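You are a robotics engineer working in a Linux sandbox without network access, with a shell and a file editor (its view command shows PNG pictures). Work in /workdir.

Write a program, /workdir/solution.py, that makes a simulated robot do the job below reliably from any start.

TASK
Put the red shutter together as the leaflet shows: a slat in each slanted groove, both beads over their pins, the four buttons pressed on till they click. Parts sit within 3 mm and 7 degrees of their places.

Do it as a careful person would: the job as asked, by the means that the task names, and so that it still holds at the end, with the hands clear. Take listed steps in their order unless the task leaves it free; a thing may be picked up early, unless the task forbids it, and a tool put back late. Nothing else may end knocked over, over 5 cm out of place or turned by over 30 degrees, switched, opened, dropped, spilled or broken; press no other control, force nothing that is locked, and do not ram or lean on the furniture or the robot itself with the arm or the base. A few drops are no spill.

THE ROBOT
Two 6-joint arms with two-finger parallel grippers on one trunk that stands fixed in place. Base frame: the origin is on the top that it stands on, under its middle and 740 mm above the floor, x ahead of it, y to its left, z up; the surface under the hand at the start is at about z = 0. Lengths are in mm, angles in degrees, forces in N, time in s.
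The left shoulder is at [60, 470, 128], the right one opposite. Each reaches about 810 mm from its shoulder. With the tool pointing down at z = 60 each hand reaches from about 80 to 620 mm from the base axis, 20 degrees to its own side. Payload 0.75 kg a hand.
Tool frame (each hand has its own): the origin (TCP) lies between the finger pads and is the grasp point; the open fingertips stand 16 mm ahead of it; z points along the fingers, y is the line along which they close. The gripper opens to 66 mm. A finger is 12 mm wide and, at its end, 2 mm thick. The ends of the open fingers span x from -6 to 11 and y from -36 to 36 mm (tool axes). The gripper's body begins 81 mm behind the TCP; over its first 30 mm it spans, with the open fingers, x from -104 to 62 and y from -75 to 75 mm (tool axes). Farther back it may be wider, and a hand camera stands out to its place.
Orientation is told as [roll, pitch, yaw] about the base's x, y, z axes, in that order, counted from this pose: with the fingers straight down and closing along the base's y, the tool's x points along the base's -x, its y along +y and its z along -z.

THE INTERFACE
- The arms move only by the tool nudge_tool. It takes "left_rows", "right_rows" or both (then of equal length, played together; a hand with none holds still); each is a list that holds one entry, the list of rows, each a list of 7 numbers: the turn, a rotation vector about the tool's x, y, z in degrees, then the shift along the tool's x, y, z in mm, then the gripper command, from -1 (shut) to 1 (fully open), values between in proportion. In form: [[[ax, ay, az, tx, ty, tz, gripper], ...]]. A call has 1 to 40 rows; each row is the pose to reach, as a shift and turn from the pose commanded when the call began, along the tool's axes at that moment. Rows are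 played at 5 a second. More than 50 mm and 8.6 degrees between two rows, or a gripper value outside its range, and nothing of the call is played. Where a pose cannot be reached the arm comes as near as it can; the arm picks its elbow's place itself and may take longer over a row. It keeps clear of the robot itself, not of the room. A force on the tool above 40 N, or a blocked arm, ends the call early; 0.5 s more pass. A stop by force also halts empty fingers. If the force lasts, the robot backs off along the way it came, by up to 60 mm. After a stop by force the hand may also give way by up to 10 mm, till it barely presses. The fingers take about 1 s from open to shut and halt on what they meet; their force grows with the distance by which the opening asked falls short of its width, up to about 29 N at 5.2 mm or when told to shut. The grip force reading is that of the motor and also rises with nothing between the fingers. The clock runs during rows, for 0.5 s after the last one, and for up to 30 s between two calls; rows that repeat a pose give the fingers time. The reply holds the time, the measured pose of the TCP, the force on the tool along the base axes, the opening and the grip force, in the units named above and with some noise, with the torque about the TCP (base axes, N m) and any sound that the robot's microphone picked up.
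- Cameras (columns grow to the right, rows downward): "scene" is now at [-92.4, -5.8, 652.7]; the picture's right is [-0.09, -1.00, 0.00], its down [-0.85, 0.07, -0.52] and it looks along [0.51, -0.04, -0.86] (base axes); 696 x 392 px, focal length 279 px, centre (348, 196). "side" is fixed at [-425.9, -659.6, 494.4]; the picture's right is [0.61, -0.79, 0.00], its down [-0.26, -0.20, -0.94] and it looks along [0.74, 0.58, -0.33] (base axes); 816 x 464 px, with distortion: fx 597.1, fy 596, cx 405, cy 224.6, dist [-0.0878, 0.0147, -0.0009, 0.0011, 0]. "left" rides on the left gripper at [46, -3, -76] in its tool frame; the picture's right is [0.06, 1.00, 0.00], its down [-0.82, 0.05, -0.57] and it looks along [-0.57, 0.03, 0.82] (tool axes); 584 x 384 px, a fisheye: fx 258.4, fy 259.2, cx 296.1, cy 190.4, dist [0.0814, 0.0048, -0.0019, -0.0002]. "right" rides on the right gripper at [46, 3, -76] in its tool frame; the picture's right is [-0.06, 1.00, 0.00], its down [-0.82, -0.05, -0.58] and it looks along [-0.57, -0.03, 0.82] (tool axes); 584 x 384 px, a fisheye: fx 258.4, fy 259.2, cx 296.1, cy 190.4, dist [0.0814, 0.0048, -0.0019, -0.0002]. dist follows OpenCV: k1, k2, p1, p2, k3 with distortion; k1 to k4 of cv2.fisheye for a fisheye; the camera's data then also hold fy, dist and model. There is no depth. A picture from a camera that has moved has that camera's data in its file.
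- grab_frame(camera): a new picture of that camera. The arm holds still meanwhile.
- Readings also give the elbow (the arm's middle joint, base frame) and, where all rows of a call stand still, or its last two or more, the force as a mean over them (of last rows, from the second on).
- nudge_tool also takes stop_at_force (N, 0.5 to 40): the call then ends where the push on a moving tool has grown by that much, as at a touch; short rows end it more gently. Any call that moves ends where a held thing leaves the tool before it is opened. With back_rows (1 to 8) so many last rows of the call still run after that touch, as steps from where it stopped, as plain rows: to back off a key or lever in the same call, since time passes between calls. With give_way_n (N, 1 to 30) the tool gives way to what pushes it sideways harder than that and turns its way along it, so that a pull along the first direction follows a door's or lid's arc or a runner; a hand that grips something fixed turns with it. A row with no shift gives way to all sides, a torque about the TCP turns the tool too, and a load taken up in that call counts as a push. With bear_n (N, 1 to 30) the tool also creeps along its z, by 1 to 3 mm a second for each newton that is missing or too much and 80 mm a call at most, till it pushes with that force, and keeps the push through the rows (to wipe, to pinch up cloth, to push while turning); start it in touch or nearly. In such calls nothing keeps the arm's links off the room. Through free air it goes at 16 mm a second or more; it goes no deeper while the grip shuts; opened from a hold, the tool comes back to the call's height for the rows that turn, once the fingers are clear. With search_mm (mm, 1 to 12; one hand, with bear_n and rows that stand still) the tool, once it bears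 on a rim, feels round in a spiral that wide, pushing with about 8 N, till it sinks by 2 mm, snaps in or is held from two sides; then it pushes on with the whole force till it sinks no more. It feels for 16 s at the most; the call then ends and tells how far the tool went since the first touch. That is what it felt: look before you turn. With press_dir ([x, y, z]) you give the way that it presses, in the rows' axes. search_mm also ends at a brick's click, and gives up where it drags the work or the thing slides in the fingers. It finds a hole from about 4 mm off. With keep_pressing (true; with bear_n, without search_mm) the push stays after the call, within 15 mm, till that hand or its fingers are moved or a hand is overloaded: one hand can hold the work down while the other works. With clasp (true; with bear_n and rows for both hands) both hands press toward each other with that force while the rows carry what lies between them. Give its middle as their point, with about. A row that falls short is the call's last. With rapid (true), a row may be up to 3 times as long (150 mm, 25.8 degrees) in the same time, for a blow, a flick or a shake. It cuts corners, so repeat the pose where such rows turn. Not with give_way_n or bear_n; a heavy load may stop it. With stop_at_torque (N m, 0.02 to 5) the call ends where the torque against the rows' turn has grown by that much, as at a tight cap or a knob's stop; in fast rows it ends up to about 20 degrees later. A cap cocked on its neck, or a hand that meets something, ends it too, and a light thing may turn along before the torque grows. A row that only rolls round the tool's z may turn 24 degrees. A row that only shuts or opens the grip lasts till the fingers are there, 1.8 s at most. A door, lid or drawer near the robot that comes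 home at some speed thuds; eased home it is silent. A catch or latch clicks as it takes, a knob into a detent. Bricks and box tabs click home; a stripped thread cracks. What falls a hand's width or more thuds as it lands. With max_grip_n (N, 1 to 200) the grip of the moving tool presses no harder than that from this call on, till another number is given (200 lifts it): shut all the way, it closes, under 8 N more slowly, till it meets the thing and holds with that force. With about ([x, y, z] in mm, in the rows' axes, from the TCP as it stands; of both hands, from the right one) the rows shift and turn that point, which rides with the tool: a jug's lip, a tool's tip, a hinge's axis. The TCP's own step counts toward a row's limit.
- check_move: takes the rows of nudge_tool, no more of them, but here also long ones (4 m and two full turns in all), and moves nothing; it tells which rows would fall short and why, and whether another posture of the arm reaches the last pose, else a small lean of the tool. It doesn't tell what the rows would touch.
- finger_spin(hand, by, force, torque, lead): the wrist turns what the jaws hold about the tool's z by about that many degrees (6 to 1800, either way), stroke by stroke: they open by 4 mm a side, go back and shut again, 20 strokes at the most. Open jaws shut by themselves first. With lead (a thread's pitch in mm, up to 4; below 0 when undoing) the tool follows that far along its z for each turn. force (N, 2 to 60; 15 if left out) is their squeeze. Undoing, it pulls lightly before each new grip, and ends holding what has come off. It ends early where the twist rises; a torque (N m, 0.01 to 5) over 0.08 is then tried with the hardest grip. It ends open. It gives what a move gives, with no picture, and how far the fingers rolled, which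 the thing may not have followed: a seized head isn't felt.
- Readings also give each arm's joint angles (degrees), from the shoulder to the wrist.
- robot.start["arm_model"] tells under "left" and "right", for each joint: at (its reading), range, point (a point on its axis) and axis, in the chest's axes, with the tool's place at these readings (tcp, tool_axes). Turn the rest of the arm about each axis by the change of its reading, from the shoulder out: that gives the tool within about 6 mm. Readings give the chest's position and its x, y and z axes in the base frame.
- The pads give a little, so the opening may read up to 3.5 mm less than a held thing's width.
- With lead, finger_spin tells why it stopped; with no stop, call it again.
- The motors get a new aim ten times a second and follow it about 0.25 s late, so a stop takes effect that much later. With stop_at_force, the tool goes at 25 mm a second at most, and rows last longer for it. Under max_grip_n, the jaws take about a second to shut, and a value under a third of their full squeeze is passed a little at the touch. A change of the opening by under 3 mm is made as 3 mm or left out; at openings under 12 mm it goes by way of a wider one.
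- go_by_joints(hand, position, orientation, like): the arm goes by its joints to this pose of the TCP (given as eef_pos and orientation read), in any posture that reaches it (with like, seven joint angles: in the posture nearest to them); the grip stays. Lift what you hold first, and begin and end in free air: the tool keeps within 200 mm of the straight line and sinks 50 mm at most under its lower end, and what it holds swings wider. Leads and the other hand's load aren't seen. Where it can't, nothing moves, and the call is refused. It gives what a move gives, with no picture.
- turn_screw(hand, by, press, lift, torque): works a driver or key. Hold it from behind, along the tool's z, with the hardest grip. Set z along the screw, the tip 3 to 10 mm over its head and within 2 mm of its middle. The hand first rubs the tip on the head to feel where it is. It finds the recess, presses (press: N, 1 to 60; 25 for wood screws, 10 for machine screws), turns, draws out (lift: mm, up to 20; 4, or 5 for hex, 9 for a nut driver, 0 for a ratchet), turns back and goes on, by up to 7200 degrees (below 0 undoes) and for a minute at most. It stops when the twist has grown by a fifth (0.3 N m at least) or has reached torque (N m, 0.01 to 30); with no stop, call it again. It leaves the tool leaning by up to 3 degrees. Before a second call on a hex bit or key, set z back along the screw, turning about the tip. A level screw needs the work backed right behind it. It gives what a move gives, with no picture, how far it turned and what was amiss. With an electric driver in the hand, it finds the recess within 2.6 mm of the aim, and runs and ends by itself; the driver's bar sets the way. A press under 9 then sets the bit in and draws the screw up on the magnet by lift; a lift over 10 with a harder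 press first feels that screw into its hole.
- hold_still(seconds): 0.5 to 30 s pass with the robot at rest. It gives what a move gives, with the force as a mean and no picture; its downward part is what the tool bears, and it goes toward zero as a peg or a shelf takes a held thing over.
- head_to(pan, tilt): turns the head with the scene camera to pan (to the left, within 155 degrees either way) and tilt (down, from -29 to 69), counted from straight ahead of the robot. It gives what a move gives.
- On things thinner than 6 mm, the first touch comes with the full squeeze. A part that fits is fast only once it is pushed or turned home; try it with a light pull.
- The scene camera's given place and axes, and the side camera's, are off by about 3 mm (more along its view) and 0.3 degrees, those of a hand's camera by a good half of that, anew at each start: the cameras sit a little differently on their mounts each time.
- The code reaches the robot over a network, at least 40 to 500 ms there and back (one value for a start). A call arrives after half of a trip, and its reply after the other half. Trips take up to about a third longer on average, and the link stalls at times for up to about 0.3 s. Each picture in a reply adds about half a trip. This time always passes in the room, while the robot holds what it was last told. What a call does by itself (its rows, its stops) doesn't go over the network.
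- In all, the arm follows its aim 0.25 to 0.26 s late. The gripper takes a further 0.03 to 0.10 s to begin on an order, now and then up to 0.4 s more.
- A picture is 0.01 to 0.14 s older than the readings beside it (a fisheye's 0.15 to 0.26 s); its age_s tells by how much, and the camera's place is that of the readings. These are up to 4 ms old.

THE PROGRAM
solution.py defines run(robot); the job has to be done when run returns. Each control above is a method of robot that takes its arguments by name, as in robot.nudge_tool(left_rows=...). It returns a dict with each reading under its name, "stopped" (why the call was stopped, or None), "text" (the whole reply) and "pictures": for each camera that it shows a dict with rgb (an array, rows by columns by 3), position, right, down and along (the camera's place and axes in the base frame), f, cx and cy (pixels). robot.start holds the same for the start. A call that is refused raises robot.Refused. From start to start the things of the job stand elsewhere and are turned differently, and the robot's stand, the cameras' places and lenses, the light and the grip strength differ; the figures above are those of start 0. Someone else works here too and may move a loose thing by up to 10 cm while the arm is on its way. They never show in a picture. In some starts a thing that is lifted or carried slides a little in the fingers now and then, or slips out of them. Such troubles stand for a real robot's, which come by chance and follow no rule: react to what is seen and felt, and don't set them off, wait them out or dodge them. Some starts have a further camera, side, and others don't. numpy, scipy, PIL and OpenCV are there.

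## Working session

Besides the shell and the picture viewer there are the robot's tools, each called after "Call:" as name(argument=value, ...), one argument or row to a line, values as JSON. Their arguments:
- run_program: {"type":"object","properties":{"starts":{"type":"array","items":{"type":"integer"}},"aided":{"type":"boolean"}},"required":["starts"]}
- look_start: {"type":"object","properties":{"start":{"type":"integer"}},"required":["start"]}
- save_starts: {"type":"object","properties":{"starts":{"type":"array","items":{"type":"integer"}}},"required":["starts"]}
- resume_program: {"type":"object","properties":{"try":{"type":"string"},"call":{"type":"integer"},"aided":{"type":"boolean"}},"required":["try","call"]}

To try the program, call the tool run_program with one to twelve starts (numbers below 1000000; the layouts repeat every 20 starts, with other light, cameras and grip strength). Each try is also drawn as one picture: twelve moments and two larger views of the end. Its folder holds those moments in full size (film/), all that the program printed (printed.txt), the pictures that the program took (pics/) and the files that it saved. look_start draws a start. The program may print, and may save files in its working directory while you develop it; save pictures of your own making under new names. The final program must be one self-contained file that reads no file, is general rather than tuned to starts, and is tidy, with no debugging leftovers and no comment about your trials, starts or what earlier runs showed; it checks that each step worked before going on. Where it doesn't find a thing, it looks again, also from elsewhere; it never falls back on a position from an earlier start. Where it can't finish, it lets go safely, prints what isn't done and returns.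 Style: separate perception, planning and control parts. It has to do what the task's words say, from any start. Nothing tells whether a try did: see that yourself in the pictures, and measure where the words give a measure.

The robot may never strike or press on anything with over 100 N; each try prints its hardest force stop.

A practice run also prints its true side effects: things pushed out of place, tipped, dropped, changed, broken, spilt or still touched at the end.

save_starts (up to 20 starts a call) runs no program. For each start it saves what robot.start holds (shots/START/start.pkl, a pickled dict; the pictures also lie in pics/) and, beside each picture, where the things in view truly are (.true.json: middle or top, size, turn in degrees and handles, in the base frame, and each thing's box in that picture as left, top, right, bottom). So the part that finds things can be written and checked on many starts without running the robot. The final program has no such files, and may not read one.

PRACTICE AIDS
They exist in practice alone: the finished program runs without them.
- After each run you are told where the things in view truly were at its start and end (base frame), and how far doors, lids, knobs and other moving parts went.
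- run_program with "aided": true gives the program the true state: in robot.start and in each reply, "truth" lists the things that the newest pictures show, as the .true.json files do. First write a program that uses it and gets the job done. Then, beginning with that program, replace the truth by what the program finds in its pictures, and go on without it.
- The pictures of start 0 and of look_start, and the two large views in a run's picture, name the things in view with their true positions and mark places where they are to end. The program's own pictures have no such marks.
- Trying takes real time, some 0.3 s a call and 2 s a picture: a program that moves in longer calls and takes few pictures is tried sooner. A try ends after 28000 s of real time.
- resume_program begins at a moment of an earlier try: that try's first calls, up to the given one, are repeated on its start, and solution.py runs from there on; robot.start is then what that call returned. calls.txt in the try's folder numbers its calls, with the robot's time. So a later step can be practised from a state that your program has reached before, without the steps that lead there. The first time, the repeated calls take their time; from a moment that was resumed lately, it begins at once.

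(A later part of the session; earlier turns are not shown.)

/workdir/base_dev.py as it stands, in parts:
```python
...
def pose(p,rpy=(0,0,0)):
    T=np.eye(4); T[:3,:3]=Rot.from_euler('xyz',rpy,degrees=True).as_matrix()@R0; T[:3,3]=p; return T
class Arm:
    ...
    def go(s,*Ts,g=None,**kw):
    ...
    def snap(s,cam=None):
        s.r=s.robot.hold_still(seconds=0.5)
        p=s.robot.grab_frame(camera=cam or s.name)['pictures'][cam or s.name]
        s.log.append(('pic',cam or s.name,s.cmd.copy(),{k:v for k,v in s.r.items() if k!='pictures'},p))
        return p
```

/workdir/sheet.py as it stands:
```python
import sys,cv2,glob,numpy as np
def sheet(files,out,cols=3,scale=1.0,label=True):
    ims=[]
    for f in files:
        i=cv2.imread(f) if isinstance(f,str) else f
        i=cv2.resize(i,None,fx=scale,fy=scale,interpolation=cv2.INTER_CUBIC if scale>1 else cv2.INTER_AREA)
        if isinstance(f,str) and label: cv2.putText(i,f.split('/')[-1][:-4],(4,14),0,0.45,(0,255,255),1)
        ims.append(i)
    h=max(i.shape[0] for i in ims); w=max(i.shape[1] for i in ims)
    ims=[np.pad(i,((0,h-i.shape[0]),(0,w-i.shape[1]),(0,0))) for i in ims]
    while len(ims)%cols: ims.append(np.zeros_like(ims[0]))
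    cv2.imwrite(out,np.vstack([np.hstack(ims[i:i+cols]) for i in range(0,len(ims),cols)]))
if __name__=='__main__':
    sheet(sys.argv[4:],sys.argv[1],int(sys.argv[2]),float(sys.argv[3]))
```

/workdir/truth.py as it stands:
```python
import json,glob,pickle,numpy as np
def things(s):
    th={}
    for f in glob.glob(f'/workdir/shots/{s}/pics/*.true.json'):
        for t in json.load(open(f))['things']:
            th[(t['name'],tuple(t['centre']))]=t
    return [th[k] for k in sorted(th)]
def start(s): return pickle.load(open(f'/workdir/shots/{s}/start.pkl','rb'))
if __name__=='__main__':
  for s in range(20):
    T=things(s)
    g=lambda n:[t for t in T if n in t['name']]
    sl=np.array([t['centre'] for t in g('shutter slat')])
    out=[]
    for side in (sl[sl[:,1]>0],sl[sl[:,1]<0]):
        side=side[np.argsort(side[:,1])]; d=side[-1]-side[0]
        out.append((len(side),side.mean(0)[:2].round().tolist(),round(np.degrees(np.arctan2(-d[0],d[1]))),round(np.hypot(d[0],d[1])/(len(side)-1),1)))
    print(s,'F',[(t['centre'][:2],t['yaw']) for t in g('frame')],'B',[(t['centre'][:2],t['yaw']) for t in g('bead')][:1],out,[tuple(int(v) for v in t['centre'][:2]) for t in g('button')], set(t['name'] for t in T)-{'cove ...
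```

```bash
cd /workdir; cat >> base_dev.py <<'E'
def fk(m,q):
    T=np.eye(4); T[:3,:3]=np.array(m['tool_axes']).T; T[:3,3]=m['tcp']
    U,_,V=np.linalg.svd(T[:3,:3]); T[:3,:3]=U@V
    for j in (6,5,4,3,1,0):
        a=np.array(m['axis'][j]); R=Rot.from_rotvec(a/np.linalg.norm(a)*np.radians(q[j]-m['at'][j])).as_matrix(); p=np.array(m['point'][j])
        E=np.eye(4); E[:3,:3]=R; E[:3,3]=p-R@p; T=E@T
    T[2,3]+=128; return T
def perr(A,B): return np.r_[A[:3,3]-B[:3,3],Rot.from_matrix(A[:3,:3]@B[:3,:3].T).as_rotvec(degrees=True)]
def ik(m,T,q):
    from scipy.optimize import least_squares
    return least_squares(lambda x:np.r_[perr(fk(m,x),T),x[2]],q).x
E
cat > exp2.py <<'E'
def run(robot):
    log=[]
    L=Arm(robot,'left',log); R=Arm(robot,'right',log)
    L.go(pose([300,420,260]))
    R.go(pose([350,-300,230]))
    R.r=robot.go_by_joints(hand='right',position=[350,-70,130],orientation=[30,0,0]); print(R.r['text'])
    R.cmd=pose([350,-70,130],(30,0,0)); m=robot.start['arm_model']['right']
    q0=ik(m,R.cmd,np.array(R.r['right_joint angles'])); print(q0)
    R.snap()
    for j,st in ((0,.15),(1,.35),(3,.35),(4,.25),(5,.25),(6,.25)):
        for k in [1,2,3,4,5,4,3,2,1,0,-1,-2,-3,-4,-5,-4,-3,-2,-1,0]:
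            q=q0.copy(); q[j]+=k*st
            R.go(fk(m,q)); R.snap()
    pickle.dump(log,open('log.pkl','wb'))
E
cat base_dev.py exp2.py > solution.py
```

```text
(no output)
```

Call:
run_program(
  starts=[0],
)

```text
start 0: the program ran to its end; ended at 395 s after 365 calls; force stops 0; side effects: none; picture: runs/004_start0/film.png
truly, at the start (base frame, mm): shutter slat middle [424.0, 436.0, 24.0], turned -90.0 degrees; shutter slat middle [417.0, 403.0, 24.0], turned -90.0 degrees; shutter slat middle [409.0, 370.0, 24.0], turned -90.0 degrees; shutter slat middle [402.0, 337.0, 24.0], turned -90.0 degrees; shutter slat middle [394.0, 303.0, 24.0], turned -90.0 degrees; shutter slat middle [385.0, -241.0, 24.0], turned -90.0 degrees; shutter slat middle [397.0, -273.0, 24.0], turned -90.0 degrees; shutter slat middle [409.0, -304.0, 24.0], turned -90.0 degrees; shutter slat middle [421.0, -336.0, 24.0], turned -90.0 degrees; cover bead middle [194.0, 43.0, 17.0], turned -90.0 degrees; cover bead middle [243.0, 43.0, 17.0], turned -90.0 degrees; wooden button middle [138.0, 19.0, 8.0], turned -72.0 degrees; wooden button middle [197.0, 277.0, 8.0], turned 110.0 degrees; wooden button middle [83.0, -58.0, 8.0], turned -146.0 degrees; wooden button middle [138.0, -336.0, 8.0], turned -172.0 degrees; slat comb middle [403.0, -288.0, 9.0], turned -69.0 degrees
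truly, at the end (base frame, mm): shutter slat middle [424.0, 436.0, 24.0], turned -90.0 degrees; shutter slat middle [417.0, 403.0, 24.0], turned -90.0 degrees; shutter slat middle [409.0, 370.0, 24.0], turned -90.0 degrees; shutter slat middle [402.0, 337.0, 24.0], turned -90.0 degrees; shutter slat middle [394.0, 303.0, 24.0], turned -90.0 degrees; shutter slat middle [385.0, -241.0, 24.0], turned -90.0 degrees; shutter slat middle [397.0, -273.0, 24.0], turned -90.0 degrees; shutter slat middle [409.0, -304.0, 24.0], turned -90.0 degrees; shutter slat middle [421.0, -336.0, 24.0], turned -90.0 degrees; cover bead middle [194.0, 43.0, 17.0], turned -90.0 degrees; cover bead middle [243.0, 43.0, 17.0], turned -90.0 degrees; wooden button middle [138.0, 19.0, 8.0], turned -72.0 degrees; wooden button middle [197.0, 277.0, 8.0], turned 110.0 degrees; wooden button middle [83.0, -58.0, 8.0], turned -146.0 degrees; wooden button middle [138.0, -336.0, 8.0], turned -172.0 degrees; red shutter frame middle [390.0, 20.0, 40.0], turned -90.0 degrees
clock: 5.6
left_eef_pos: [301.6, 419.0, 258.6]
left_orientation: [-0.2, 0.4, -0.1]
left_wrist_force: [4.9, -1.5, 1.7]
left_ft_torque: [0.08, 0.08, 0.0]
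left_width: 65.9
left_grasp_force: 0.0
left_joint angles: [11.7, -20.8, 0.0, 105.3, 0.3, 95.8, 11.6]
left_elbow: [10.0, 480.1, 429.9]
right_eef_pos: [349.2, -72.9, 125.2]
right_orientation: [29.1, 0.5, 0.1]
right_wrist_force: [-1.2, -2.1, 3.2]
right_ft_torque: [-0.15, 0.09, 0.11]
right_width: 65.9
right_grasp_force: 0.0
right_joint angles: [45.9, 15.1, 0.0, 94.9, 26.1, 51.7, 32.8]
right_elbow: [153.9, -373.1, 402.0]
chest position: [-0.1, 0.0, 128.1]
chest axes: [[1.0, 0.0, 0.0], [0.0, 1.0, 0.0], [0.0, 0.0, 1.0]]
head pan, tilt: [-4.9, 59.0]
[ 4.59754915e+01  1.48653695e+01 -2.89987310e-23  9.45595571e+01
  2.65253234e+01  5.12108316e+01  3.26558487e+01]
```

```bash
cd /workdir; mkdir -p src; cat > src/a_geometry.py <<'E'
# ============================== geometry ==============================

X, Y, Z = np.eye(3)
DOWN = np.diag([-1.0, 1.0, -1.0])       # tool axes with the fingers straight down


def pose(position=(0, 0, 0), turn=(0, 0, 0)):
    """4 x 4 transform from a shift and a rotation vector in degrees."""
    out = np.eye(4)
    out[:3, :3] = cv2.Rodrigues(np.radians(np.asarray(turn, float)))[0]
    out[:3, 3] = position
    return out


def turned(vector):
    return pose(turn=vector)


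def from_axes(rotation, position):
    out = np.eye(4)
    u, _, v = np.linalg.svd(np.asarray(rotation, float))
    out[:3, :3], out[:3, 3] = u @ v, position
    return out


def tool_pose(position, angles=(0, 0, 0)):
    """Tool pose from a position and [roll, pitch, yaw] as the robot tells them."""
    return from_axes(Rotation.from_euler("xyz", angles, degrees=True).as_matrix() @ DOWN, position)


def inv(t):
    out = np.eye(4)
    out[:3, :3] = t[:3, :3].T
    out[:3, 3] = -t[:3, :3].T @ t[:3, 3]
    return out


def apply(t, points):
    return np.asarray(points, float) @ t[:3, :3].T + t[:3, 3]


def turn_of(t):
    return Rotation.from_matrix(t[:3, :3]).as_rotvec(degrees=True)


def gap(a, b):
    """Shift and turn that lead from pose a to pose b, along the axes that both are given in."""
    return np.r_[b[:3, 3] - a[:3, 3], turn_of(b @ inv(a))]


def nudged(t, step):
    """Pose t after the shift and turn that gap() tells."""
    out = turned(step[3:]) @ t
    out[:3, 3] = t[:3, 3] + step[:3]
    return out


def shifted(t, shift):
    return pose(shift) @ t


def unit(v):
    v = np.asarray(v, float)
    return v / np.maximum(np.linalg.norm(v, axis=-1, keepdims=True), 1e-9)


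def norm(v):
    return float(np.linalg.norm(v))


def heading(t):
    return float(np.degrees(np.arctan2(t[1, 0], t[0, 0])))


class Box:
    """A block: the pose of its middle and its size."""

    def __init__(self, place, size):
        self.place, self.half = place, np.asarray(size, float) / 2

    @staticmethod
    def between(low, high):
        low, high = np.minimum(low, high), np.maximum(low, high)
        return Box(pose((low + high) / 2), high - low)

    def moved(self, t):
        return Box(t @ self.place, 2 * self.half)

    def grown(self, by):
        return Box(self.place, 2 * (self.half + by))

    def distance(self, points):
        over = np.abs(apply(inv(self.place), points)) - self.half
        return np.linalg.norm(np.maximum(over, 0), axis=-1) + np.minimum(over.max(-1), 0)

    def hides(self, points, eye):
        """Whether the block lies between each point and the eye."""
        back = inv(self.place)
        start = apply(back, points)
        way = apply(back, eye) - start
        way = np.where(np.abs(way) < 1e-9, 1e-9, way)
        a, b = (-self.half - start) / way, (self.half - start) / way
        enter, leave = np.minimum(a, b).max(-1), np.maximum(a, b).min(-1)
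        return (enter < leave) & (leave > 0) & (enter < 1)


E
cat > src/00_head.py <<'E'
import cv2
import numpy as np
from scipy.spatial.transform import Rotation

E
cat > src/c_vision.py <<'E'
# ============================== perception ==============================

class View:
    """A picture with its camera's lens and the place that the robot gives for it."""

    def __init__(self, picture):
        self.rgb = cv2.GaussianBlur(np.asarray(picture["rgb"], np.float32), (0, 0), 0.6)
        self.size = np.array(self.rgb.shape[1::-1])
        self.focal = np.array([picture["f"], picture.get("fy", picture["f"])], float)
        self.centre = np.array([picture["cx"], picture["cy"]], float) - 0.0
        self.fisheye = picture.get("model") == "fisheye"
        self.k = np.r_[picture.get("dist", []), np.zeros(4)][:4]
        axes = np.array([picture["right"], picture["down"], picture["along"]], float).T
        self.place = from_axes(axes, picture["position"])

    def bend(self, t):
        t2, k = t * t, self.k
        return 1 + t2 * (k[0] + t2 * (k[1] + t2 * (k[2] + t2 * k[3])))

    def pixels(self, points):
        """Where points, given in the camera's axes, show."""
        if self.fisheye:
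            off = np.hypot(points[..., 0], points[..., 1]) + 1e-9
            angle = np.minimum(np.arctan2(off, points[..., 2]), 1.6)
            scale = angle * self.bend(angle) / off
        else:
            scale = 1 / np.maximum(points[..., 2], 1e-3)
        return points[..., :2] * scale[..., None] * self.focal + self.centre

    def rays(self, pixels):
        flat = (np.asarray(pixels, float) - self.centre) / self.focal
        off = np.linalg.norm(flat, axis=-1, keepdims=True) + 1e-9
        angle = off if self.fisheye else np.arctan(off)
        for _ in range(10 if self.fisheye else 0):
            angle = off / self.bend(angle)
        return np.concatenate([flat / off * np.sin(angle), np.cos(angle)], -1)

    def on_level(self, pixels, height, place):
        """The points at that height which show at these pixels, with the camera at place."""
        way = self.rays(pixels) @ place[:3, :3].T
        return place[:3, 3] + way * ((height - place[2, 3]) / np.minimum(way[..., 2:], -1e-3))

    def shows(self, pixels, margin=4):
        inside = ((pixels > margin) & (pixels < self.size - 1 - margin)).all(-1)
        if self.fisheye:
            inside &= np.linalg.norm(pixels - self.centre, axis=-1) < 0.5 * self.size[0] - margin
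        return inside

    def colours(self, pixels):
        flat = pixels.reshape(-1, pixels.shape[-2], 2).astype(np.float32)
        out = cv2.remap(self.rgb, flat, None, cv2.INTER_LINEAR, borderMode=cv2.BORDER_REPLICATE)
        return out.reshape(pixels.shape[:-1] + (3,))


def ramp(value, low, high):
    return np.clip((value - low) / (high - low), 0, 1)


def red(c):
    return ramp((c[..., 0] - 2 * c[..., 1] + c[..., 2]) / (c[..., 0] + 40), 0.08, 0.2) * ramp(c[..., 0], 45, 70) \
        * ramp(c[..., 0] - c[..., 2], 15, 35)


def green(c):
    return ramp((2 * c[..., 1] - c[..., 0] - c[..., 2]) / (c[..., 1] + 30), 0.07, 0.14) \
        * ramp(c[..., 1] - c[..., 0], 0, 8)


def pale(c):
    top = c.max(-1)
    return (1 - ramp((top - c.min(-1)) / (top + 10), 0.3, 0.42)) * ramp(top, 70, 100) * (1 - green(c))


def black(c):
    return 1 - ramp(np.maximum(c.max(-1), 2.5 * (c[..., 0] - c[..., 1])), 55, 75)


class Shape:
    """A solid's edges as sample points, each with its direction and the normals of its two faces."""

    def __init__(self, edges, paint, solids=(), spacing=4.0):
        rows = []
        for a, b, first, second in edges:
            a, b = np.asarray(a, float), np.asarray(b, float)
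            length = norm(b - a)
            trim = min(1.5 / length, 0.3)
            for t in np.linspace(trim, 1 - trim, max(3, int(length / spacing))):
                rows.append([a + t * (b - a), unit(b - a), unit(first), unit(second)])
        self.points, self.along, self.first, self.second = np.array(rows).transpose(1, 0, 2)
        self.paint, self.solids = paint, list(solids)

    def visible(self, view, seen, blockers):
        """Edge points in view, for the pose `seen` in the camera's axes: index, pixel, outward normal."""
        eye = inv(seen)[:3, 3]
        sight = unit(eye - self.points)
        one, two = (sight * self.first).sum(1), (sight * self.second).sum(1)
        pixels = view.pixels(apply(seen, self.points))
        keep = (np.maximum(one, two) > 0.1) & view.shows(pixels)
        lifted = self.points + 0.3 * (self.first + self.second)
        for box in self.solids + [b.moved(inv(seen)) for b in blockers]:
            keep[keep] = ~box.hides(lifted[keep], eye)
        index = np.flatnonzero(keep)
        own = np.where((one > 0.1)[index, None], self.first[index], self.second[index])
        other = self.first[index] + self.second[index] - own
        inward = own * (own * other).sum(1, keepdims=True) - other
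        tangent = unit(view.pixels(apply(seen, self.points[index] + 0.2 * self.along[index])) - pixels[index])
        normal = tangent[:, ::-1] * [1, -1]
        side = view.pixels(apply(seen, self.points[index] + 0.2 * inward)) - pixels[index]
        normal *= -np.sign((side * normal).sum(1, keepdims=True))
        crease = np.minimum(one, two)[index] > 0
        return index, pixels[index], normal, crease


def find_edges(view, pixels, normals, crease, paint, reach):
    """Searches along each normal for where the paint ends: offset in pixels, found, hidden by a finger."""
    steps = np.arange(-reach - 2.5, reach + 2.6, 0.5)
    strip = view.colours(pixels[:, None] + normals[:, None] * steps[:, None])
    inner = (strip[:, 0:-10] + strip[:, 1:-9] + strip[:, 2:-8]) / 3
    outer = (strip[:, 8:-2] + strip[:, 9:-1] + strip[:, 10:]) / 3
    change = inner - outer
    slope = ((strip[:, 4:-6] - strip[:, 6:-4]) * unit(change)).sum(-1)
    offsets = steps[5:-5]
    score = np.minimum(np.linalg.norm(change, axis=-1), 90) * paint(inner) * (1 - black(outer))
    score *= np.where(crease[:, None], change.sum(-1) > 0, 1)
    if reach > 6:
        score *= np.where(crease[:, None], 1, 1 - 0.6 * paint(outer))
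    score *= 1 - 0.5 * (offsets / reach) ** 2
    peak = (slope[:, 1:-1] >= slope[:, :-2]) & (slope[:, 1:-1] > slope[:, 2:])
    best = (score[:, 1:-1] * peak).argmax(1) + 1
    row = np.arange(len(best))
    before, at, after = slope[row, best - 1], slope[row, best], slope[row, best + 1]
    fine = 0.25 * (before - after) / np.minimum(before - 2 * at + after, -1e-6)
    found = (score[row, best] > 16) & peak[row, best - 1]
    middle = len(offsets) // 2
    hidden = np.maximum(black(inner[:, middle]), black(outer[:, middle])) > 0.5
    return offsets[best] + np.clip(fine, -0.3, 0.3), found, hidden


class Fit:
    """A pose in the camera's axes, with how well the picture bears it out."""

    def __init__(self, seen, count, share, covariance):
        self.seen, self.count, self.share, self.covariance = seen, count, share, covariance


def fit_shape(view, shape, seen, spread, reaches=(8, 5, 3, 2), pivot=None, blockers=()):
    """Moves the shape from the pose `seen` till its edges lie on the picture's.

    spread holds the uncertainty of that pose: three shifts and three turns in the axes `pivot`."""
    pivot = np.eye(4) if pivot is None else pivot
    local, state, weight = inv(pivot) @ seen, np.zeros(6), 1 / np.asarray(spread, float) ** 2
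    placed = lambda s: pivot @ pose(s[:3], s[3:]) @ local
    for reach in reaches:
        index, pixels, normals, crease = shape.visible(view, placed(state), blockers)
        if len(index) < 6:
            return Fit(seen, 0, 0.0, np.diag(1 / weight))
        offsets, found, hidden = find_edges(view, pixels, normals, crease, shape.paint, reach)
        points, normals = shape.points[index[found]], normals[found]
        marks = pixels[found] + normals * offsets[found, None]
        misfit = lambda s: ((view.pixels(apply(placed(s), points)) - marks) * normals).sum(1)
        for scale in (reach / 2, reach / 4, reach / 5):
            errors = misfit(state)
            slopes = np.stack([(misfit(state + 0.01 * d) - errors) / 0.01 for d in np.eye(6)], 1)
            trust = 1 / (1 + (errors / scale) ** 2) ** 2 / (0.5 * reach) ** 2
            information = slopes.T @ (slopes * trust[:, None]) + np.diag(weight)
            state = state - np.linalg.solve(information, slopes.T @ (errors * trust) + weight * state)
    count = int((np.abs(misfit(state)) < 0.8).sum())
    return Fit(placed(state), count, count / max(1, int((found | ~hidden).sum())), np.linalg.inv(information))


E
cat > src/b_parts.py <<'E'
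# ============================== the kit ==============================
# Frame axes: origin on the table under its middle, y along it and away from the heart, z up.

FRAME_TOP, FRAME_FOOT = 50.0, 9.0
SLANT = 30.0
GROOVE_FLOOR = 15.0
GROOVE_MOUTHS = -119.3 + 33.0 * np.arange(9)
SLAT = np.array([158.0, 7.0, 36.0])

E
cat > src/d_shapes.py <<'E'
def frame_shape():
    top, foot, edges = FRAME_TOP, FRAME_FOOT, []
    for s in (1, -1):
        edges += [((100 * s, -200, top), (100 * s, 200, top), Z, s * X),
                  ((100 * s, -165, foot), (100 * s, 165, foot), -Z, s * X),
                  ((-100, 200 * s, top), (100, 200 * s, top), Z, s * Y),
                  ((70 * s, -135, foot), (70 * s, 160, foot), -Z, -s * X)]
        corners = np.r_[-135, np.c_[GROOVE_MOUTHS - 6.5, GROOVE_MOUTHS + 6.5].ravel(), 180]
        edges += [((70 * s, a, top), (70 * s, b, top), Z, -s * X) for a, b in corners.reshape(-1, 2)]
        for y in GROOVE_MOUTHS:
            edges += [((70 * s, y - 6.5, top), (80 * s, y - 6.5, top), Z, Y + Z),
                      ((70 * s, y + 6.5, top), (80 * s, y + 6.5, top), Z, -Y),
                      ((80 * s, y - 6.5, top), (80 * s, y + 6.5, top), Z, -s * X)]
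    edges += [((-70, -135, top), (70, -135, top), Z, Y), ((-70, 180, top), (70, 180, top), Z, -Y),
              ((-70, -135, foot), (70, -135, foot), -Z, Y)]
    solids = [Box.between((70 * s, -200, foot), (100 * s, 200, top)) for s in (1, -1)]
    solids += [Box.between((-70, -200, foot), (70, -135, top)), Box.between((-70, 180, foot), (70, 200, top))]
    return Shape(edges, red, solids)


FRAME_SHAPE = frame_shape()

E
cat > dev.py <<'E'
import glob,pickle,sys
exec(''.join(open(f).read() for f in sorted(glob.glob('/workdir/src/*.py'))))
np.set_printoptions(precision=2,suppress=True,linewidth=220)
def save(n,rgb): cv2.imwrite('/workdir/v/'+n+'.png',np.ascontiguousarray(np.clip(rgb,0,255).astype(np.uint8)[...,::-1]))
def overlay(view,items,s=2,blockers=()):
    im=cv2.resize(view.rgb,None,fx=s,fy=s,interpolation=cv2.INTER_CUBIC).clip(0,255).astype(np.uint8)
    for shape,seen in items:
        idx,px,n,cr=shape.visible(view,seen,blockers)
        if not len(idx): continue
        off,found,hid=find_edges(view,px,n,cr,shape.paint,2)
        for p,o,f,h in zip(px,off,found,hid):
            col=(0,255,0) if f and abs(o)<.8 else ((0,128,255) if h else (255,255,0))
            cv2.circle(im,tuple(np.round((p+.5)*s-.5).astype(int)),1,col,-1)
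    return im
def grid(ims,cols):
    ims=list(ims)
    while len(ims)%cols: ims.append(np.zeros_like(ims[0]))
    return np.vstack([np.hstack(ims[i:i+cols]) for i in range(0,len(ims),cols)])
E
cat > t1.py <<'E'
from dev import *
import time
F=pose((390,20,0))
log=pickle.load(open('runs/003_start0/log.pkl','rb'))
pics=[l for l in log if l[0]=='pic']
ims=[];out=[]
for i,l in enumerate(pics[:-1]):
    v=View(l[4]); t=time.time()
    f=fit_shape(v,FRAME_SHAPE,inv(v.place)@F,[6,6,6,4,4,4],(30,22,15,10,6,4,3,2))
    C=F@inv(f.seen)
    print(i,f.count,round(f.share,2),gap(v.place,C),np.sqrt(np.diag(f.covariance)),round(time.time()-t,2))
    ims.append(overlay(v,[(FRAME_SHAPE,f.seen)],1.25)); out.append((l[1],l[3],v.place,C,f.count,f.share,f.covariance))
save('a',grid([ims[i] for i in (4,6,8,11)],2)); pickle.dump(out,open('v/obs3.pkl','wb'))
E
python3 t1.py
```

```text
0 181 0.94 [-2.43 -0.28  2.58  2.76  1.28 -0.6 ] [0.65 0.99 0.58 0.18 0.16 0.12] 0.06
1 198 0.9 [-1.13 -1.57  4.07  2.39  2.11  0.39] [0.43 1.11 0.57 0.27 0.12 0.06] 0.05
2 295 0.98 [ 1.04 -1.95  4.95  1.87  2.31  1.61] [0.5  0.76 0.42 0.19 0.11 0.06] 0.06
3 117 0.9 [-0.4  -1.43  4.1   2.49  2.17 -0.1 ] [0.43 1.08 0.48 0.32 0.16 0.1 ] 0.04
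4 168 0.95 [-0.32 -2.72  4.36  2.09  2.29  0.66] [0.47 0.9  0.37 0.27 0.12 0.09] 0.05
5 327 0.95 [ 1.62 -1.19  5.81  2.69  2.33 -0.14] [0.29 0.36 0.21 0.11 0.1  0.05] 0.06
6 287 0.83 [-1.81 -1.53  1.27  0.91  2.69 -0.73] [0.27 0.27 0.15 0.08 0.08 0.05] 0.07
7 302 0.93 [ 2.63 -2.68  6.22  2.53  0.77 -1.04] [0.33 0.62 0.37 0.15 0.09 0.08] 0.05
8 208 0.94 [ 2.03 -3.53  6.    2.32  1.06 -0.77] [0.55 0.58 0.4  0.16 0.14 0.11] 0.05
9 185 0.94 [ 2.08 -4.09  6.07  2.09  1.27 -0.15] [0.64 0.72 0.36 0.21 0.18 0.09] 0.04
10 355 0.88 [-0.81 -3.5   2.08  2.13  2.26  0.45] [0.48 0.31 0.12 0.08 0.12 0.07] 0.07
11 441 0.89 [-0.19 -4.32  0.61  2.23  2.36  0.13] [0.44 0.18 0.15 0.04 0.11 0.07] 0.08
12 121 0.89 [-2.1  -0.58  4.32  2.02  1.67 -0.04] [0.48 1.41 0.74 0.48 0.19 0.08] 0.04
13 205 0.88 [-7.89 -1.21 -2.54  1.08  0.89 -0.35] [0.92 1.69 1.13 0.52 0.23 0.11] 0.04
14 277 0.97 [-4.55 -2.5  -2.93  0.33  2.11  0.33] [0.81 1.34 1.16 0.38 0.13 0.08] 0.04
15 223 0.87 [-1.7   0.3   4.59  1.53  2.88 -0.6 ] [0.87 0.48 0.97 0.17 0.19 0.11] 0.07
16 231 0.84 [-1.26  0.11  3.98  1.45  2.61 -0.95] [0.66 0.22 0.54 0.09 0.16 0.08] 0.07
17 159 0.79 [-2.74 -1.58 -1.32  1.07  2.55 -0.72] [3.64 0.79 2.54 0.25 0.47 0.23] 0.07
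18 9 0.11 [ 0.62  0.43  1.95 -3.03 -4.22  4.31] [5.81 5.89 5.81 0.49 1.26 0.9 ] 0.04
19 89 0.63 [-2.71 -2.43 -0.86  0.29  2.72 -0.19] [2.81 4.63 2.79 0.5  0.59 0.72] 0.06
20 93 0.92 [ 1.47  2.16  1.58 -0.78  1.81  0.01] [1.33 2.39 2.06 0.35 0.49 0.4 ] 0.04
21 53 0.95 [ 0.27  3.05  1.03 -1.08  1.74  0.45] [3.16 3.47 4.95 0.53 0.9  0.76] 0.03
22 408 0.94 [ 0.66  3.91  3.41 -0.26  1.78  0.12] [0.76 0.38 0.74 0.09 0.17 0.08] 0.09
23 207 0.95 [ 1.5   4.61  3.05  0.54  1.13 -0.24] [0.95 1.53 0.73 0.39 0.23 0.06] 0.05
24 134 0.87 [ 1.86  5.22  2.1   0.46  0.88 -0.2 ] [1.19 1.73 0.61 0.53 0.37 0.09] 0.04
25 331 0.93 [ 4.97  4.9   4.81  0.1   1.7  -0.53] [0.38 0.41 0.21 0.12 0.11 0.06] 0.06
26 373 0.94 [ 3.42  4.72  3.12  0.37  1.76 -0.06] [0.51 0.31 0.16 0.07 0.13 0.08] 0.08
27 185 0.97 [ 2.08  4.74  3.25  0.54  1.1  -0.24] [0.52 0.65 0.36 0.25 0.16 0.06] 0.04
28 235 0.92 [ 1.41  5.96 -0.83  1.32  0.55  0.82] [0.76 1.46 1.08 0.46 0.15 0.09] 0.04
29 259 0.96 [ 2.47  4.44  4.28  0.24  1.95 -0.27] [0.62 1.52 0.84 0.24 0.15 0.12] 0.06
```

View /workdir/v/a.png

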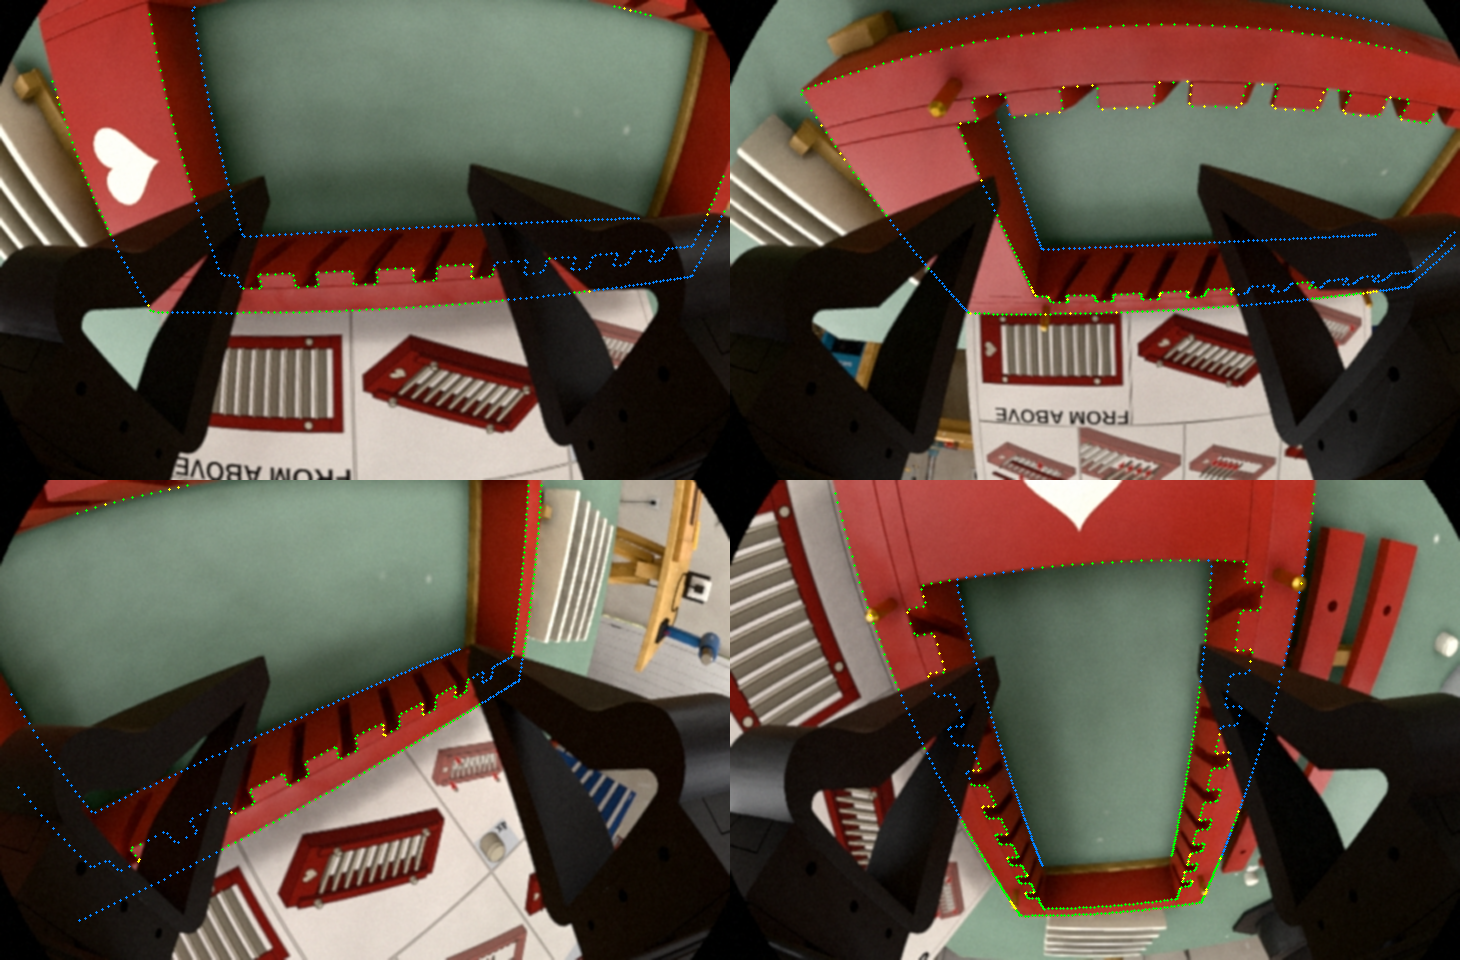

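```bash
cd /workdir; python3 - <<'E'
import re
s=open('src/c_vision.py').read()
s=s.replace("""    return 1 - ramp(np.maximum(c.max(-1), 2.5 * (c[..., 0] - c[..., 1])), 55, 75)""","""    tint = np.maximum(1.6 * (c[..., 0] - c[..., 1]), 4 * (c[..., 1] - np.maximum(c[..., 0], c[..., 2])))
    return 1 - ramp(np.maximum(c.max(-1), tint + 15), 55, 75)""").replace("ramp(c[..., 0], 45, 70)","ramp(c[..., 0], 35, 55)")
open('src/c_vision.py','w').write(s)
E
cat > t2.py <<'E'
from dev import *
import base_dev as B, truth
F=pose((390,20,0))
log=pickle.load(open('runs/004_start0/log.pkl','rb'))
m=truth.start(0)['arm_model']['right']
pics=[l for l in log if l[0]=='pic']; gos=[l for l in log if l[0]=='go'][1:]
out=[];corr=None;rows=[]
for i,l in enumerate(pics):
    v=View(l[4]); r=l[3]
    f=fit_shape(v,FRAME_SHAPE,inv(v.place)@F,[6,6,6,4,4,4],(30,22,15,10,6,4,3,2))
    C=F@inv(f.seen); M=tool_pose(r['right_eef_pos'],r['right_orientation'])
    if i==0: mount=inv(M)@v.place
    Tt=C@inv(mount); q=np.array(r['right_joint angles'])
    r2=gos[i][3]; M2=tool_pose(r2['right_eef_pos'],r2['right_orientation'])
    rows.append((B.ik(m,l[2],q),q,B.ik(m,v.place@inv(mount),q),B.ik(m,Tt,q),gap(M,Tt),gap(M2,M),r['right_mean force']))
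    out.append((l[1],l[3],v.place,C,f.count,f.share,f.covariance))
pickle.dump(out,open('v/obs4.pkl','wb'))
import matplotlib; matplotlib.use('Agg'); import matplotlib.pyplot as P
fig,ax=P.subplots(3,4,figsize=(16,10)); ax=ax.ravel()
for n,j in enumerate((0,1,3,4,5,6)):
    R=rows[20*n:20*n+21]; c=np.array([r[0][j] for r in R]); c0=c[0]
    ax[n].plot(c-c0,[r[1][j]-c0 for r in R],'.-',label='read'); ax[n].plot(c-c0,[r[2][j]-c0 for r in R],'.-',label='ik read');ax[n].plot(c-c0,[r[3][j]-R[0][3][j]+R[0][2][j]-c0 for r in R],'.-',label='true'); ax[n].set_title(str(j)); ax[n].grid()
ax[0].legend()
ax[6].plot([r[4][:3] for r in rows]); ax[7].plot([r[4][3:] for r in rows]); ax[8].plot([r[5][:3] for r in rows]); ax[9].plot([r[6] for r in rows]); ax[10].plot([(r[0]-r[1])[[0,1,3,4,5,6]] for r in rows]);ax[11].plot([(r[3]-r[2])[[0,1,3,4,5,6]] for r in rows])
P.tight_layout(); P.savefig('v/a.png',dpi=90)
E
python3 t2.py
```

```text
Traceback (most recent call last):
  File "/workdir/t2.py", line 18, in <module>
    import matplotlib; matplotlib.use('Agg'); import matplotlib.pyplot as P
    ^^^^^^^^^^^^^^^^^
ModuleNotFoundError: No module named 'matplotlib'
```

```bash
cd /workdir; cat > plot.py <<'E'
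import cv2,numpy as np
COL=[(200,60,0),(0,130,255),(0,160,0),(0,0,220),(160,0,160),(80,80,80),(160,160,0)]
def plot(series,title='',w=400,h=280):
    im=np.full((h,w,3),255,np.uint8)
    S=[(np.asarray(x,float),np.asarray(y,float)) for x,y in series]
    x0,x1=min(s[0].min() for s in S),max(s[0].max() for s in S); y0,y1=min(s[1].min() for s in S),max(s[1].max() for s in S)
    x1+=1e-6;y1+=1e-6
    fx=lambda x:(45+(x-x0)/(x1-x0)*(w-55)); fy=lambda y:(h-20-(y-y0)/(y1-y0)*(h-40))
    def ticks(a,b):
        st=10**np.floor(np.log10((b-a)/3)); st*= 5 if (b-a)/st>20 else 2 if (b-a)/st>9 else 1
        return np.arange(np.ceil(a/st)*st,b,st)
    for t in ticks(x0,x1): cv2.line(im,(int(fx(t)),20),(int(fx(t)),h-20),(225,)*3); cv2.putText(im,'%.4g'%round(t,5),(int(fx(t))-8,h-6),0,.35,(0,0,0))
    for t in ticks(y0,y1): cv2.line(im,(45,int(fy(t))),(w-10,int(fy(t))),(225,)*3); cv2.putText(im,'%.4g'%round(t,5),(2,int(fy(t))+4),0,.35,(0,0,0))
    for k,(x,y) in enumerate(S):
        p=np.c_[fx(x),fy(y)].round().astype(np.int32); cv2.polylines(im,[p],False,COL[k%7],1,cv2.LINE_AA)
        if len(p)<60:
            for q in p: cv2.circle(im,tuple(int(v) for v in q),2,COL[k%7],-1)
    cv2.putText(im,title,(50,14),0,.45,(0,0,0)); return im
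def cols(A,title='',**k):
    A=np.asarray(A); return plot([(np.arange(len(A)),A[:,i]) for i in range(A.shape[1])],title,**k)
def out(ims,c,name='a'):
    while len(ims)%c: ims.append(np.full_like(ims[0],255))
    cv2.imwrite(f'/workdir/v/{name}.png',np.vstack([np.hstack(ims[i:i+c]) for i in range(0,len(ims),c)]))
E
python3 - <<'E'
s=open('/workdir/t2.py').read(); s=s[:s.index('import matplotlib')]
s+='''import plot as P
ims=[]
for n,j in enumerate((0,1,3,4,5,6)):
    R=rows[20*n:20*n+21]; c=np.array([r[0][j] for r in R]); c0=c[0]
    ims.append(P.plot([(c-c0,[r[1][j]-c0 for r in R]),(c-c0,[r[2][j]-c0 for r in R]),(c-c0,[r[3][j]-R[0][3][j]+R[0][2][j]-c0 for r in R])],f'joint {j} blue read, green true'))
ims+=[P.cols([r[4][:3] for r in rows],'true-read pos'),P.cols([r[4][3:] for r in rows],'true-read rot'),P.cols([r[5][:3] for r in rows],'settle'),P.cols([r[6] for r in rows],'force'),P.cols([(r[0]-r[1])[[0,1,3,4,5,6]] for r in rows],'cmd-q'),P.cols([(r[3]-r[2]-rows[0][3]+rows[0][2])[[0,1,3,4,5,6]] for r in rows],'true-q')]
P.out(ims,4)
'''
open('/workdir/t2.py','w').write(s)
E
python3 t2.py
```

```text
(no output)
```

View /workdir/v/a.png

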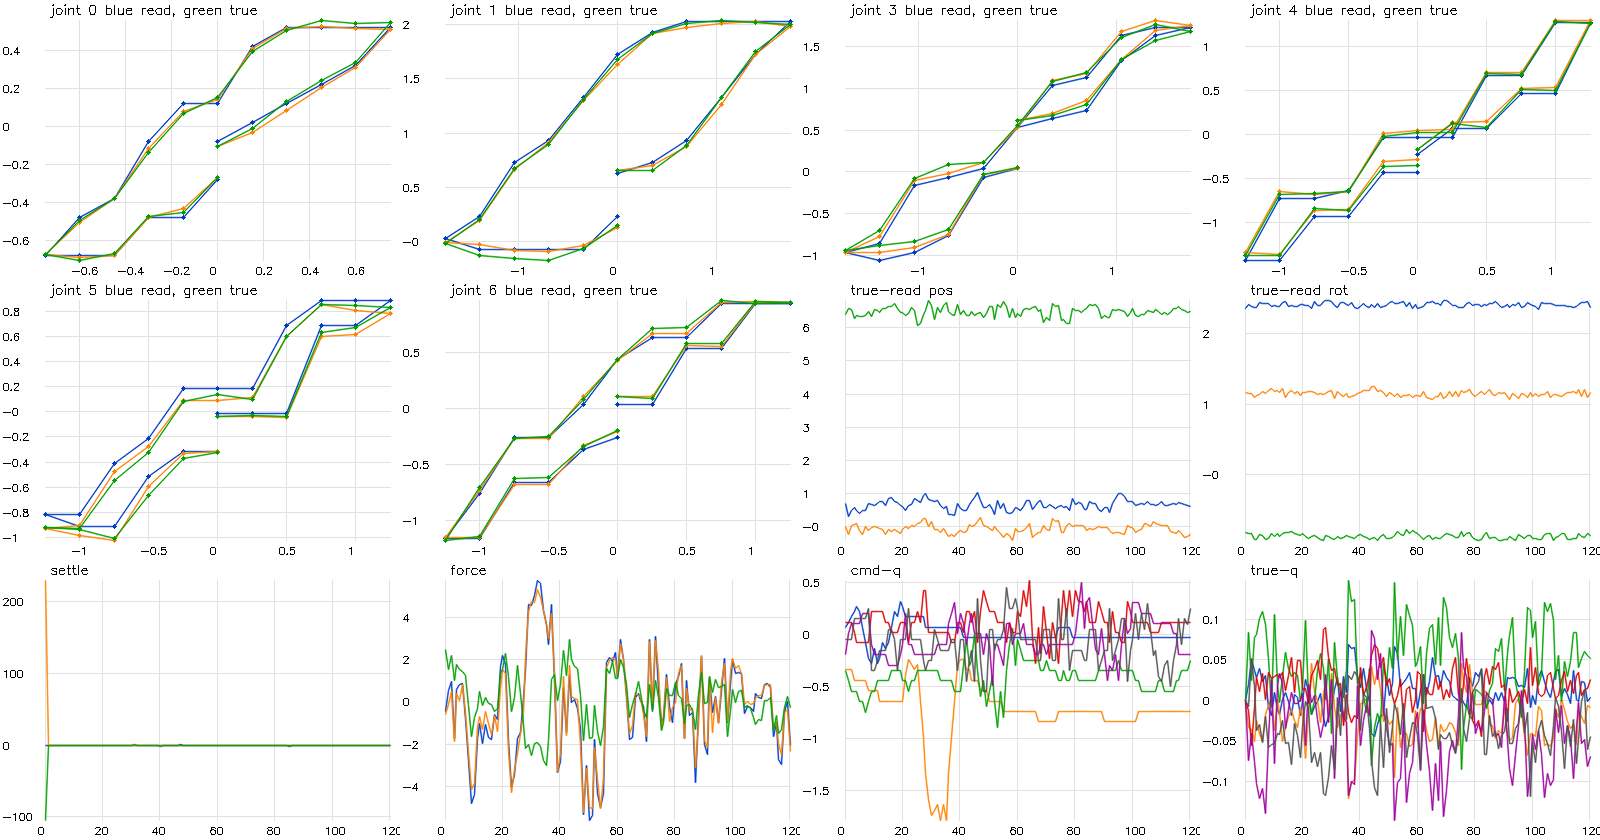

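```bash
cd /workdir
cat > src/e_kinematics.py <<'E'
# ============================== planning: the arms' kinematics ==============================

JOINTS = [0, 1, 3, 4, 5, 6]                 # the readings hold a seventh joint that never moves


class Chain:
    """Forward and inverse kinematics of one arm, in the base frame."""

    def __init__(self, model, chest):
        self.home = np.array(model["at"])[JOINTS]
        self.limits = np.array(model["range"])[JOINTS]
        self.axes = unit(np.array(model["axis"])[JOINTS]) @ chest[:3, :3].T
        self.points = apply(chest, np.array(model["point"])[JOINTS])
        self.tool = chest @ from_axes(np.array(model["tool_axes"]).T, model["tcp"])

    def frames(self, q):
        """The tool's pose, and each joint's axis and a point on it."""
        t, axes, points = np.eye(4), np.empty((6, 3)), np.empty((6, 3))
        for j in range(6):
            axes[j], points[j] = t[:3, :3] @ self.axes[j], apply(t, self.points[j])
            step = turned(self.axes[j] * (q[j] - self.home[j]))
            step[:3, 3] = self.points[j] - step[:3, :3] @ self.points[j]
            t = t @ step
        return t @ self.tool, axes, points

    def forward(self, q):
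        return self.frames(q)[0]

    def jacobian(self, q):
        tool, axes, points = self.frames(q)
        return tool, np.vstack([np.radians(np.cross(axes, tool[:3, 3] - points)).T, axes.T])

    def solve(self, target, q):
        """Joint angles near q that give this pose, or None."""
        q, scale = np.array(q, float), np.array([1, 1, 1, 4, 4, 4.0])
        for _ in range(40):
            tool, jacobian = self.jacobian(q)
            error = gap(tool, target) * scale
            if norm(error) < 0.01:
                return q
            jacobian = jacobian * scale[:, None]
            step = np.linalg.solve(jacobian.T @ jacobian + 0.02 * np.eye(6), jacobian.T @ error)
            q += step * min(1, 15 / np.abs(step).max())
        return None

    def loads(self, q):
        """Roughly the torque of the arm's weight about each joint, in N m."""
        tool, axes, points = self.frames(q)
        masses = [(1, 0.8, 0.3 * points[1] + 0.7 * points[2]), (2, 0.6, 0.5 * (points[2] + points[4])),
                  (4, 0.9, 0.5 * (points[4] + tool[:3, 3]))]
        out = np.zeros(6)
        for last, mass, place in masses:
            arms = np.cross(place - points[:last + 1], -Z * mass * 9.81e-3)
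            out[:last + 1] += (arms * axes[:last + 1]).sum(1)
        return out


E
cat > t3.py <<'E'
from dev import *
import truth
from scipy.optimize import least_squares
st=truth.start(0)
obs=pickle.load(open('v/obs3.pkl','rb'))+pickle.load(open('v/obs4.pkl','rb'))[::60]
for side in ('right','left'):
    ch=Chain(st['arm_model'][side],pose((0,0,128)))
    O=[o for o in obs if o[0]==side and o[5]>.75]
    mount=inv(tool_pose(st[side+'_eef_pos'],st[side+'_orientation']))@View(st['pictures'][side]).place
    Q=[ch.solve(o[2]@inv(mount),np.array(o[1][side+'_joint angles'])[JOINTS]) for o in O]
    Ld=[ch.loads(q) for q in Q]
    def pred(x,q,l): return ch.forward(q+x[:6]+x[6:12]*l)@mount@pose(x[12:15],x[15:18])
    def res(x,show=False):
        r=[]
        for o,q,l in zip(O,Q,Ld):
            D=inv(pred(x,q,l))@o[3]; e=np.r_[D[:3,3],turn_of(D)]
            if show: print(gap(pred(x,q,l),o[3]),l[1:5])
            r.append(np.linalg.solve(np.linalg.cholesky(o[6]+np.diag([.1]*3+[.03]*3)**2),e))
        return np.r_[np.concatenate(r),x/np.r_[[2]*6,[1,.5,.5,2,2,2],[2]*3,[.3]*3]]
    r=least_squares(res,np.zeros(18)); print(side,r.x.reshape(3,6),np.sqrt(np.mean(r.fun**2))); res(r.x,True)
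E
python3 t1.py >/dev/null; python3 t3.py
```

```text
right [[-1.12 -0.4   0.69  3.34 -0.06 -1.62]
 [-0.    0.02 -0.11  0.16  0.2   0.  ]
 [ 0.92 -0.59 -2.15 -0.06  0.07 -0.01]] 1.4602796960381943
[ 0.59 -0.01  0.12 -0.11 -0.14 -0.08] [5.02 3.35 0.01 0.01]
[-0.47  0.05 -0.2  -0.1  -0.15  0.01] [ 7.16  3.52  0.01 -0.01]
[-0.34  1.42  0.55 -0.13 -0.09 -0.12] [ 8.96  3.3   0.01 -0.01]
[ 0.13 -0.09 -0.18  0.06 -0.07  0.05] [ 7.39  3.43  0.01 -0.02]
[-1.32 -0.37 -0.33 -0.06 -0.3  -0.03] [ 8.75  3.52  0.01 -0.01]
[-0.1   0.2  -0.57 -0.14 -0.03  0.06] [ 7.74  3.26 -0.21 -0.22]
[-0.64  0.35 -0.51 -0.06 -0.17 -0.2 ] [7.11 3.48 0.27 0.07]
[ 0.36 -0.29  0.01  0.15 -0.08  0.07] [ 6.62  3.57 -0.35  0.18]
[-1.18 -0.39 -0.49  0.12 -0.27 -0.11] [ 7.95  3.77 -0.32  0.28]
[-1.52 -0.48 -0.61  0.08 -0.35 -0.12] [ 9.14  3.92 -0.29  0.36]
[-1.58  0.3   0.01 -0.08 -0.37  0.  ] [ 8.42  3.51  0.01 -0.02]
[-0.72 -0.1   0.04 -0.07 -0.19  0.04] [ 7.77  3.48  0.01 -0.02]
[-2.32  1.43 -0.05 -0.49 -0.67 -0.29] [ 7.98  3.51  0.01 -0.01]
[-4.69  1.06 -2.04 -0.2  -1.3  -0.34] [7.03 3.75 0.36 0.2 ]
[-4.41  0.25 -1.88 -0.08 -0.99 -0.24] [8.04 3.74 0.52 0.21]
[ 0.23  0.76 -1.35  0.06 -0.09 -0.12] [ 5.46  3.3   0.01 -0.02]
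[-0.07  0.23 -0.18  0.03  0.04  0.01] [5.51 3.13 0.01 0.  ]
[ 0.89  1.2  -2.22  0.01 -0.34  0.25] [ 2.97  3.13  0.01 -0.01]
[-0.09 -0.35 -0.28  0.09 -0.12  0.04] [ 6.37  3.62 -0.29  0.23]
[-0.17 -0.49 -0.23  0.11 -0.12  0.04] [ 6.41  3.62 -0.29  0.23]
[-0.14 -0.37 -0.46  0.11 -0.15  0.04] [ 6.4   3.61 -0.29  0.22]
left [[-0.9   1.03 -1.68  0.83  2.02 -1.11]
 [-0.   -0.06  0.26  0.04 -0.92 -0.  ]
 [-0.25  1.59 -2.08 -0.39 -0.07 -0.01]] 1.2815350830141032
[ 0.38 -1.27 -2.39 -0.4   0.11  0.01] [ 4.75  3.34 -0.   -0.01]
[-1.33 -0.37 -2.79 -0.72  0.1   0.38] [ 4.96  3.15 -0.    0.  ]
[-0.69  0.17  0.25  0.02 -0.11  0.11] [ 5.24  3.37 -0.    0.  ]
[-1.83  0.01 -0.52 -0.06 -0.48 -0.08] [ 6.91  3.52  0.   -0.  ]
[-1.53  0.86 -1.54 -0.17 -0.7  -0.17] [ 7.    3.45 -0.    0.  ]
[ 0.18  0.78 -0.12 -0.09  0.03 -0.07] [ 6.76  3.19 -0.2  -0.22]
[ 0.14  0.09  0.01  0.04 -0.03  0.02] [ 7.25  3.46  0.   -0.01]
[-1.05 -0.99 -0.28  0.08 -0.44 -0.08] [ 7.94  3.5   0.   -0.01]
[-2.2   0.99 -1.86 -0.08 -0.75 -0.13] [6.84 3.76 0.42 0.19]
[ 0.6   2.12  0.02 -0.18  0.16 -0.04] [ 3.48  3.53 -0.   -0.  ]
```

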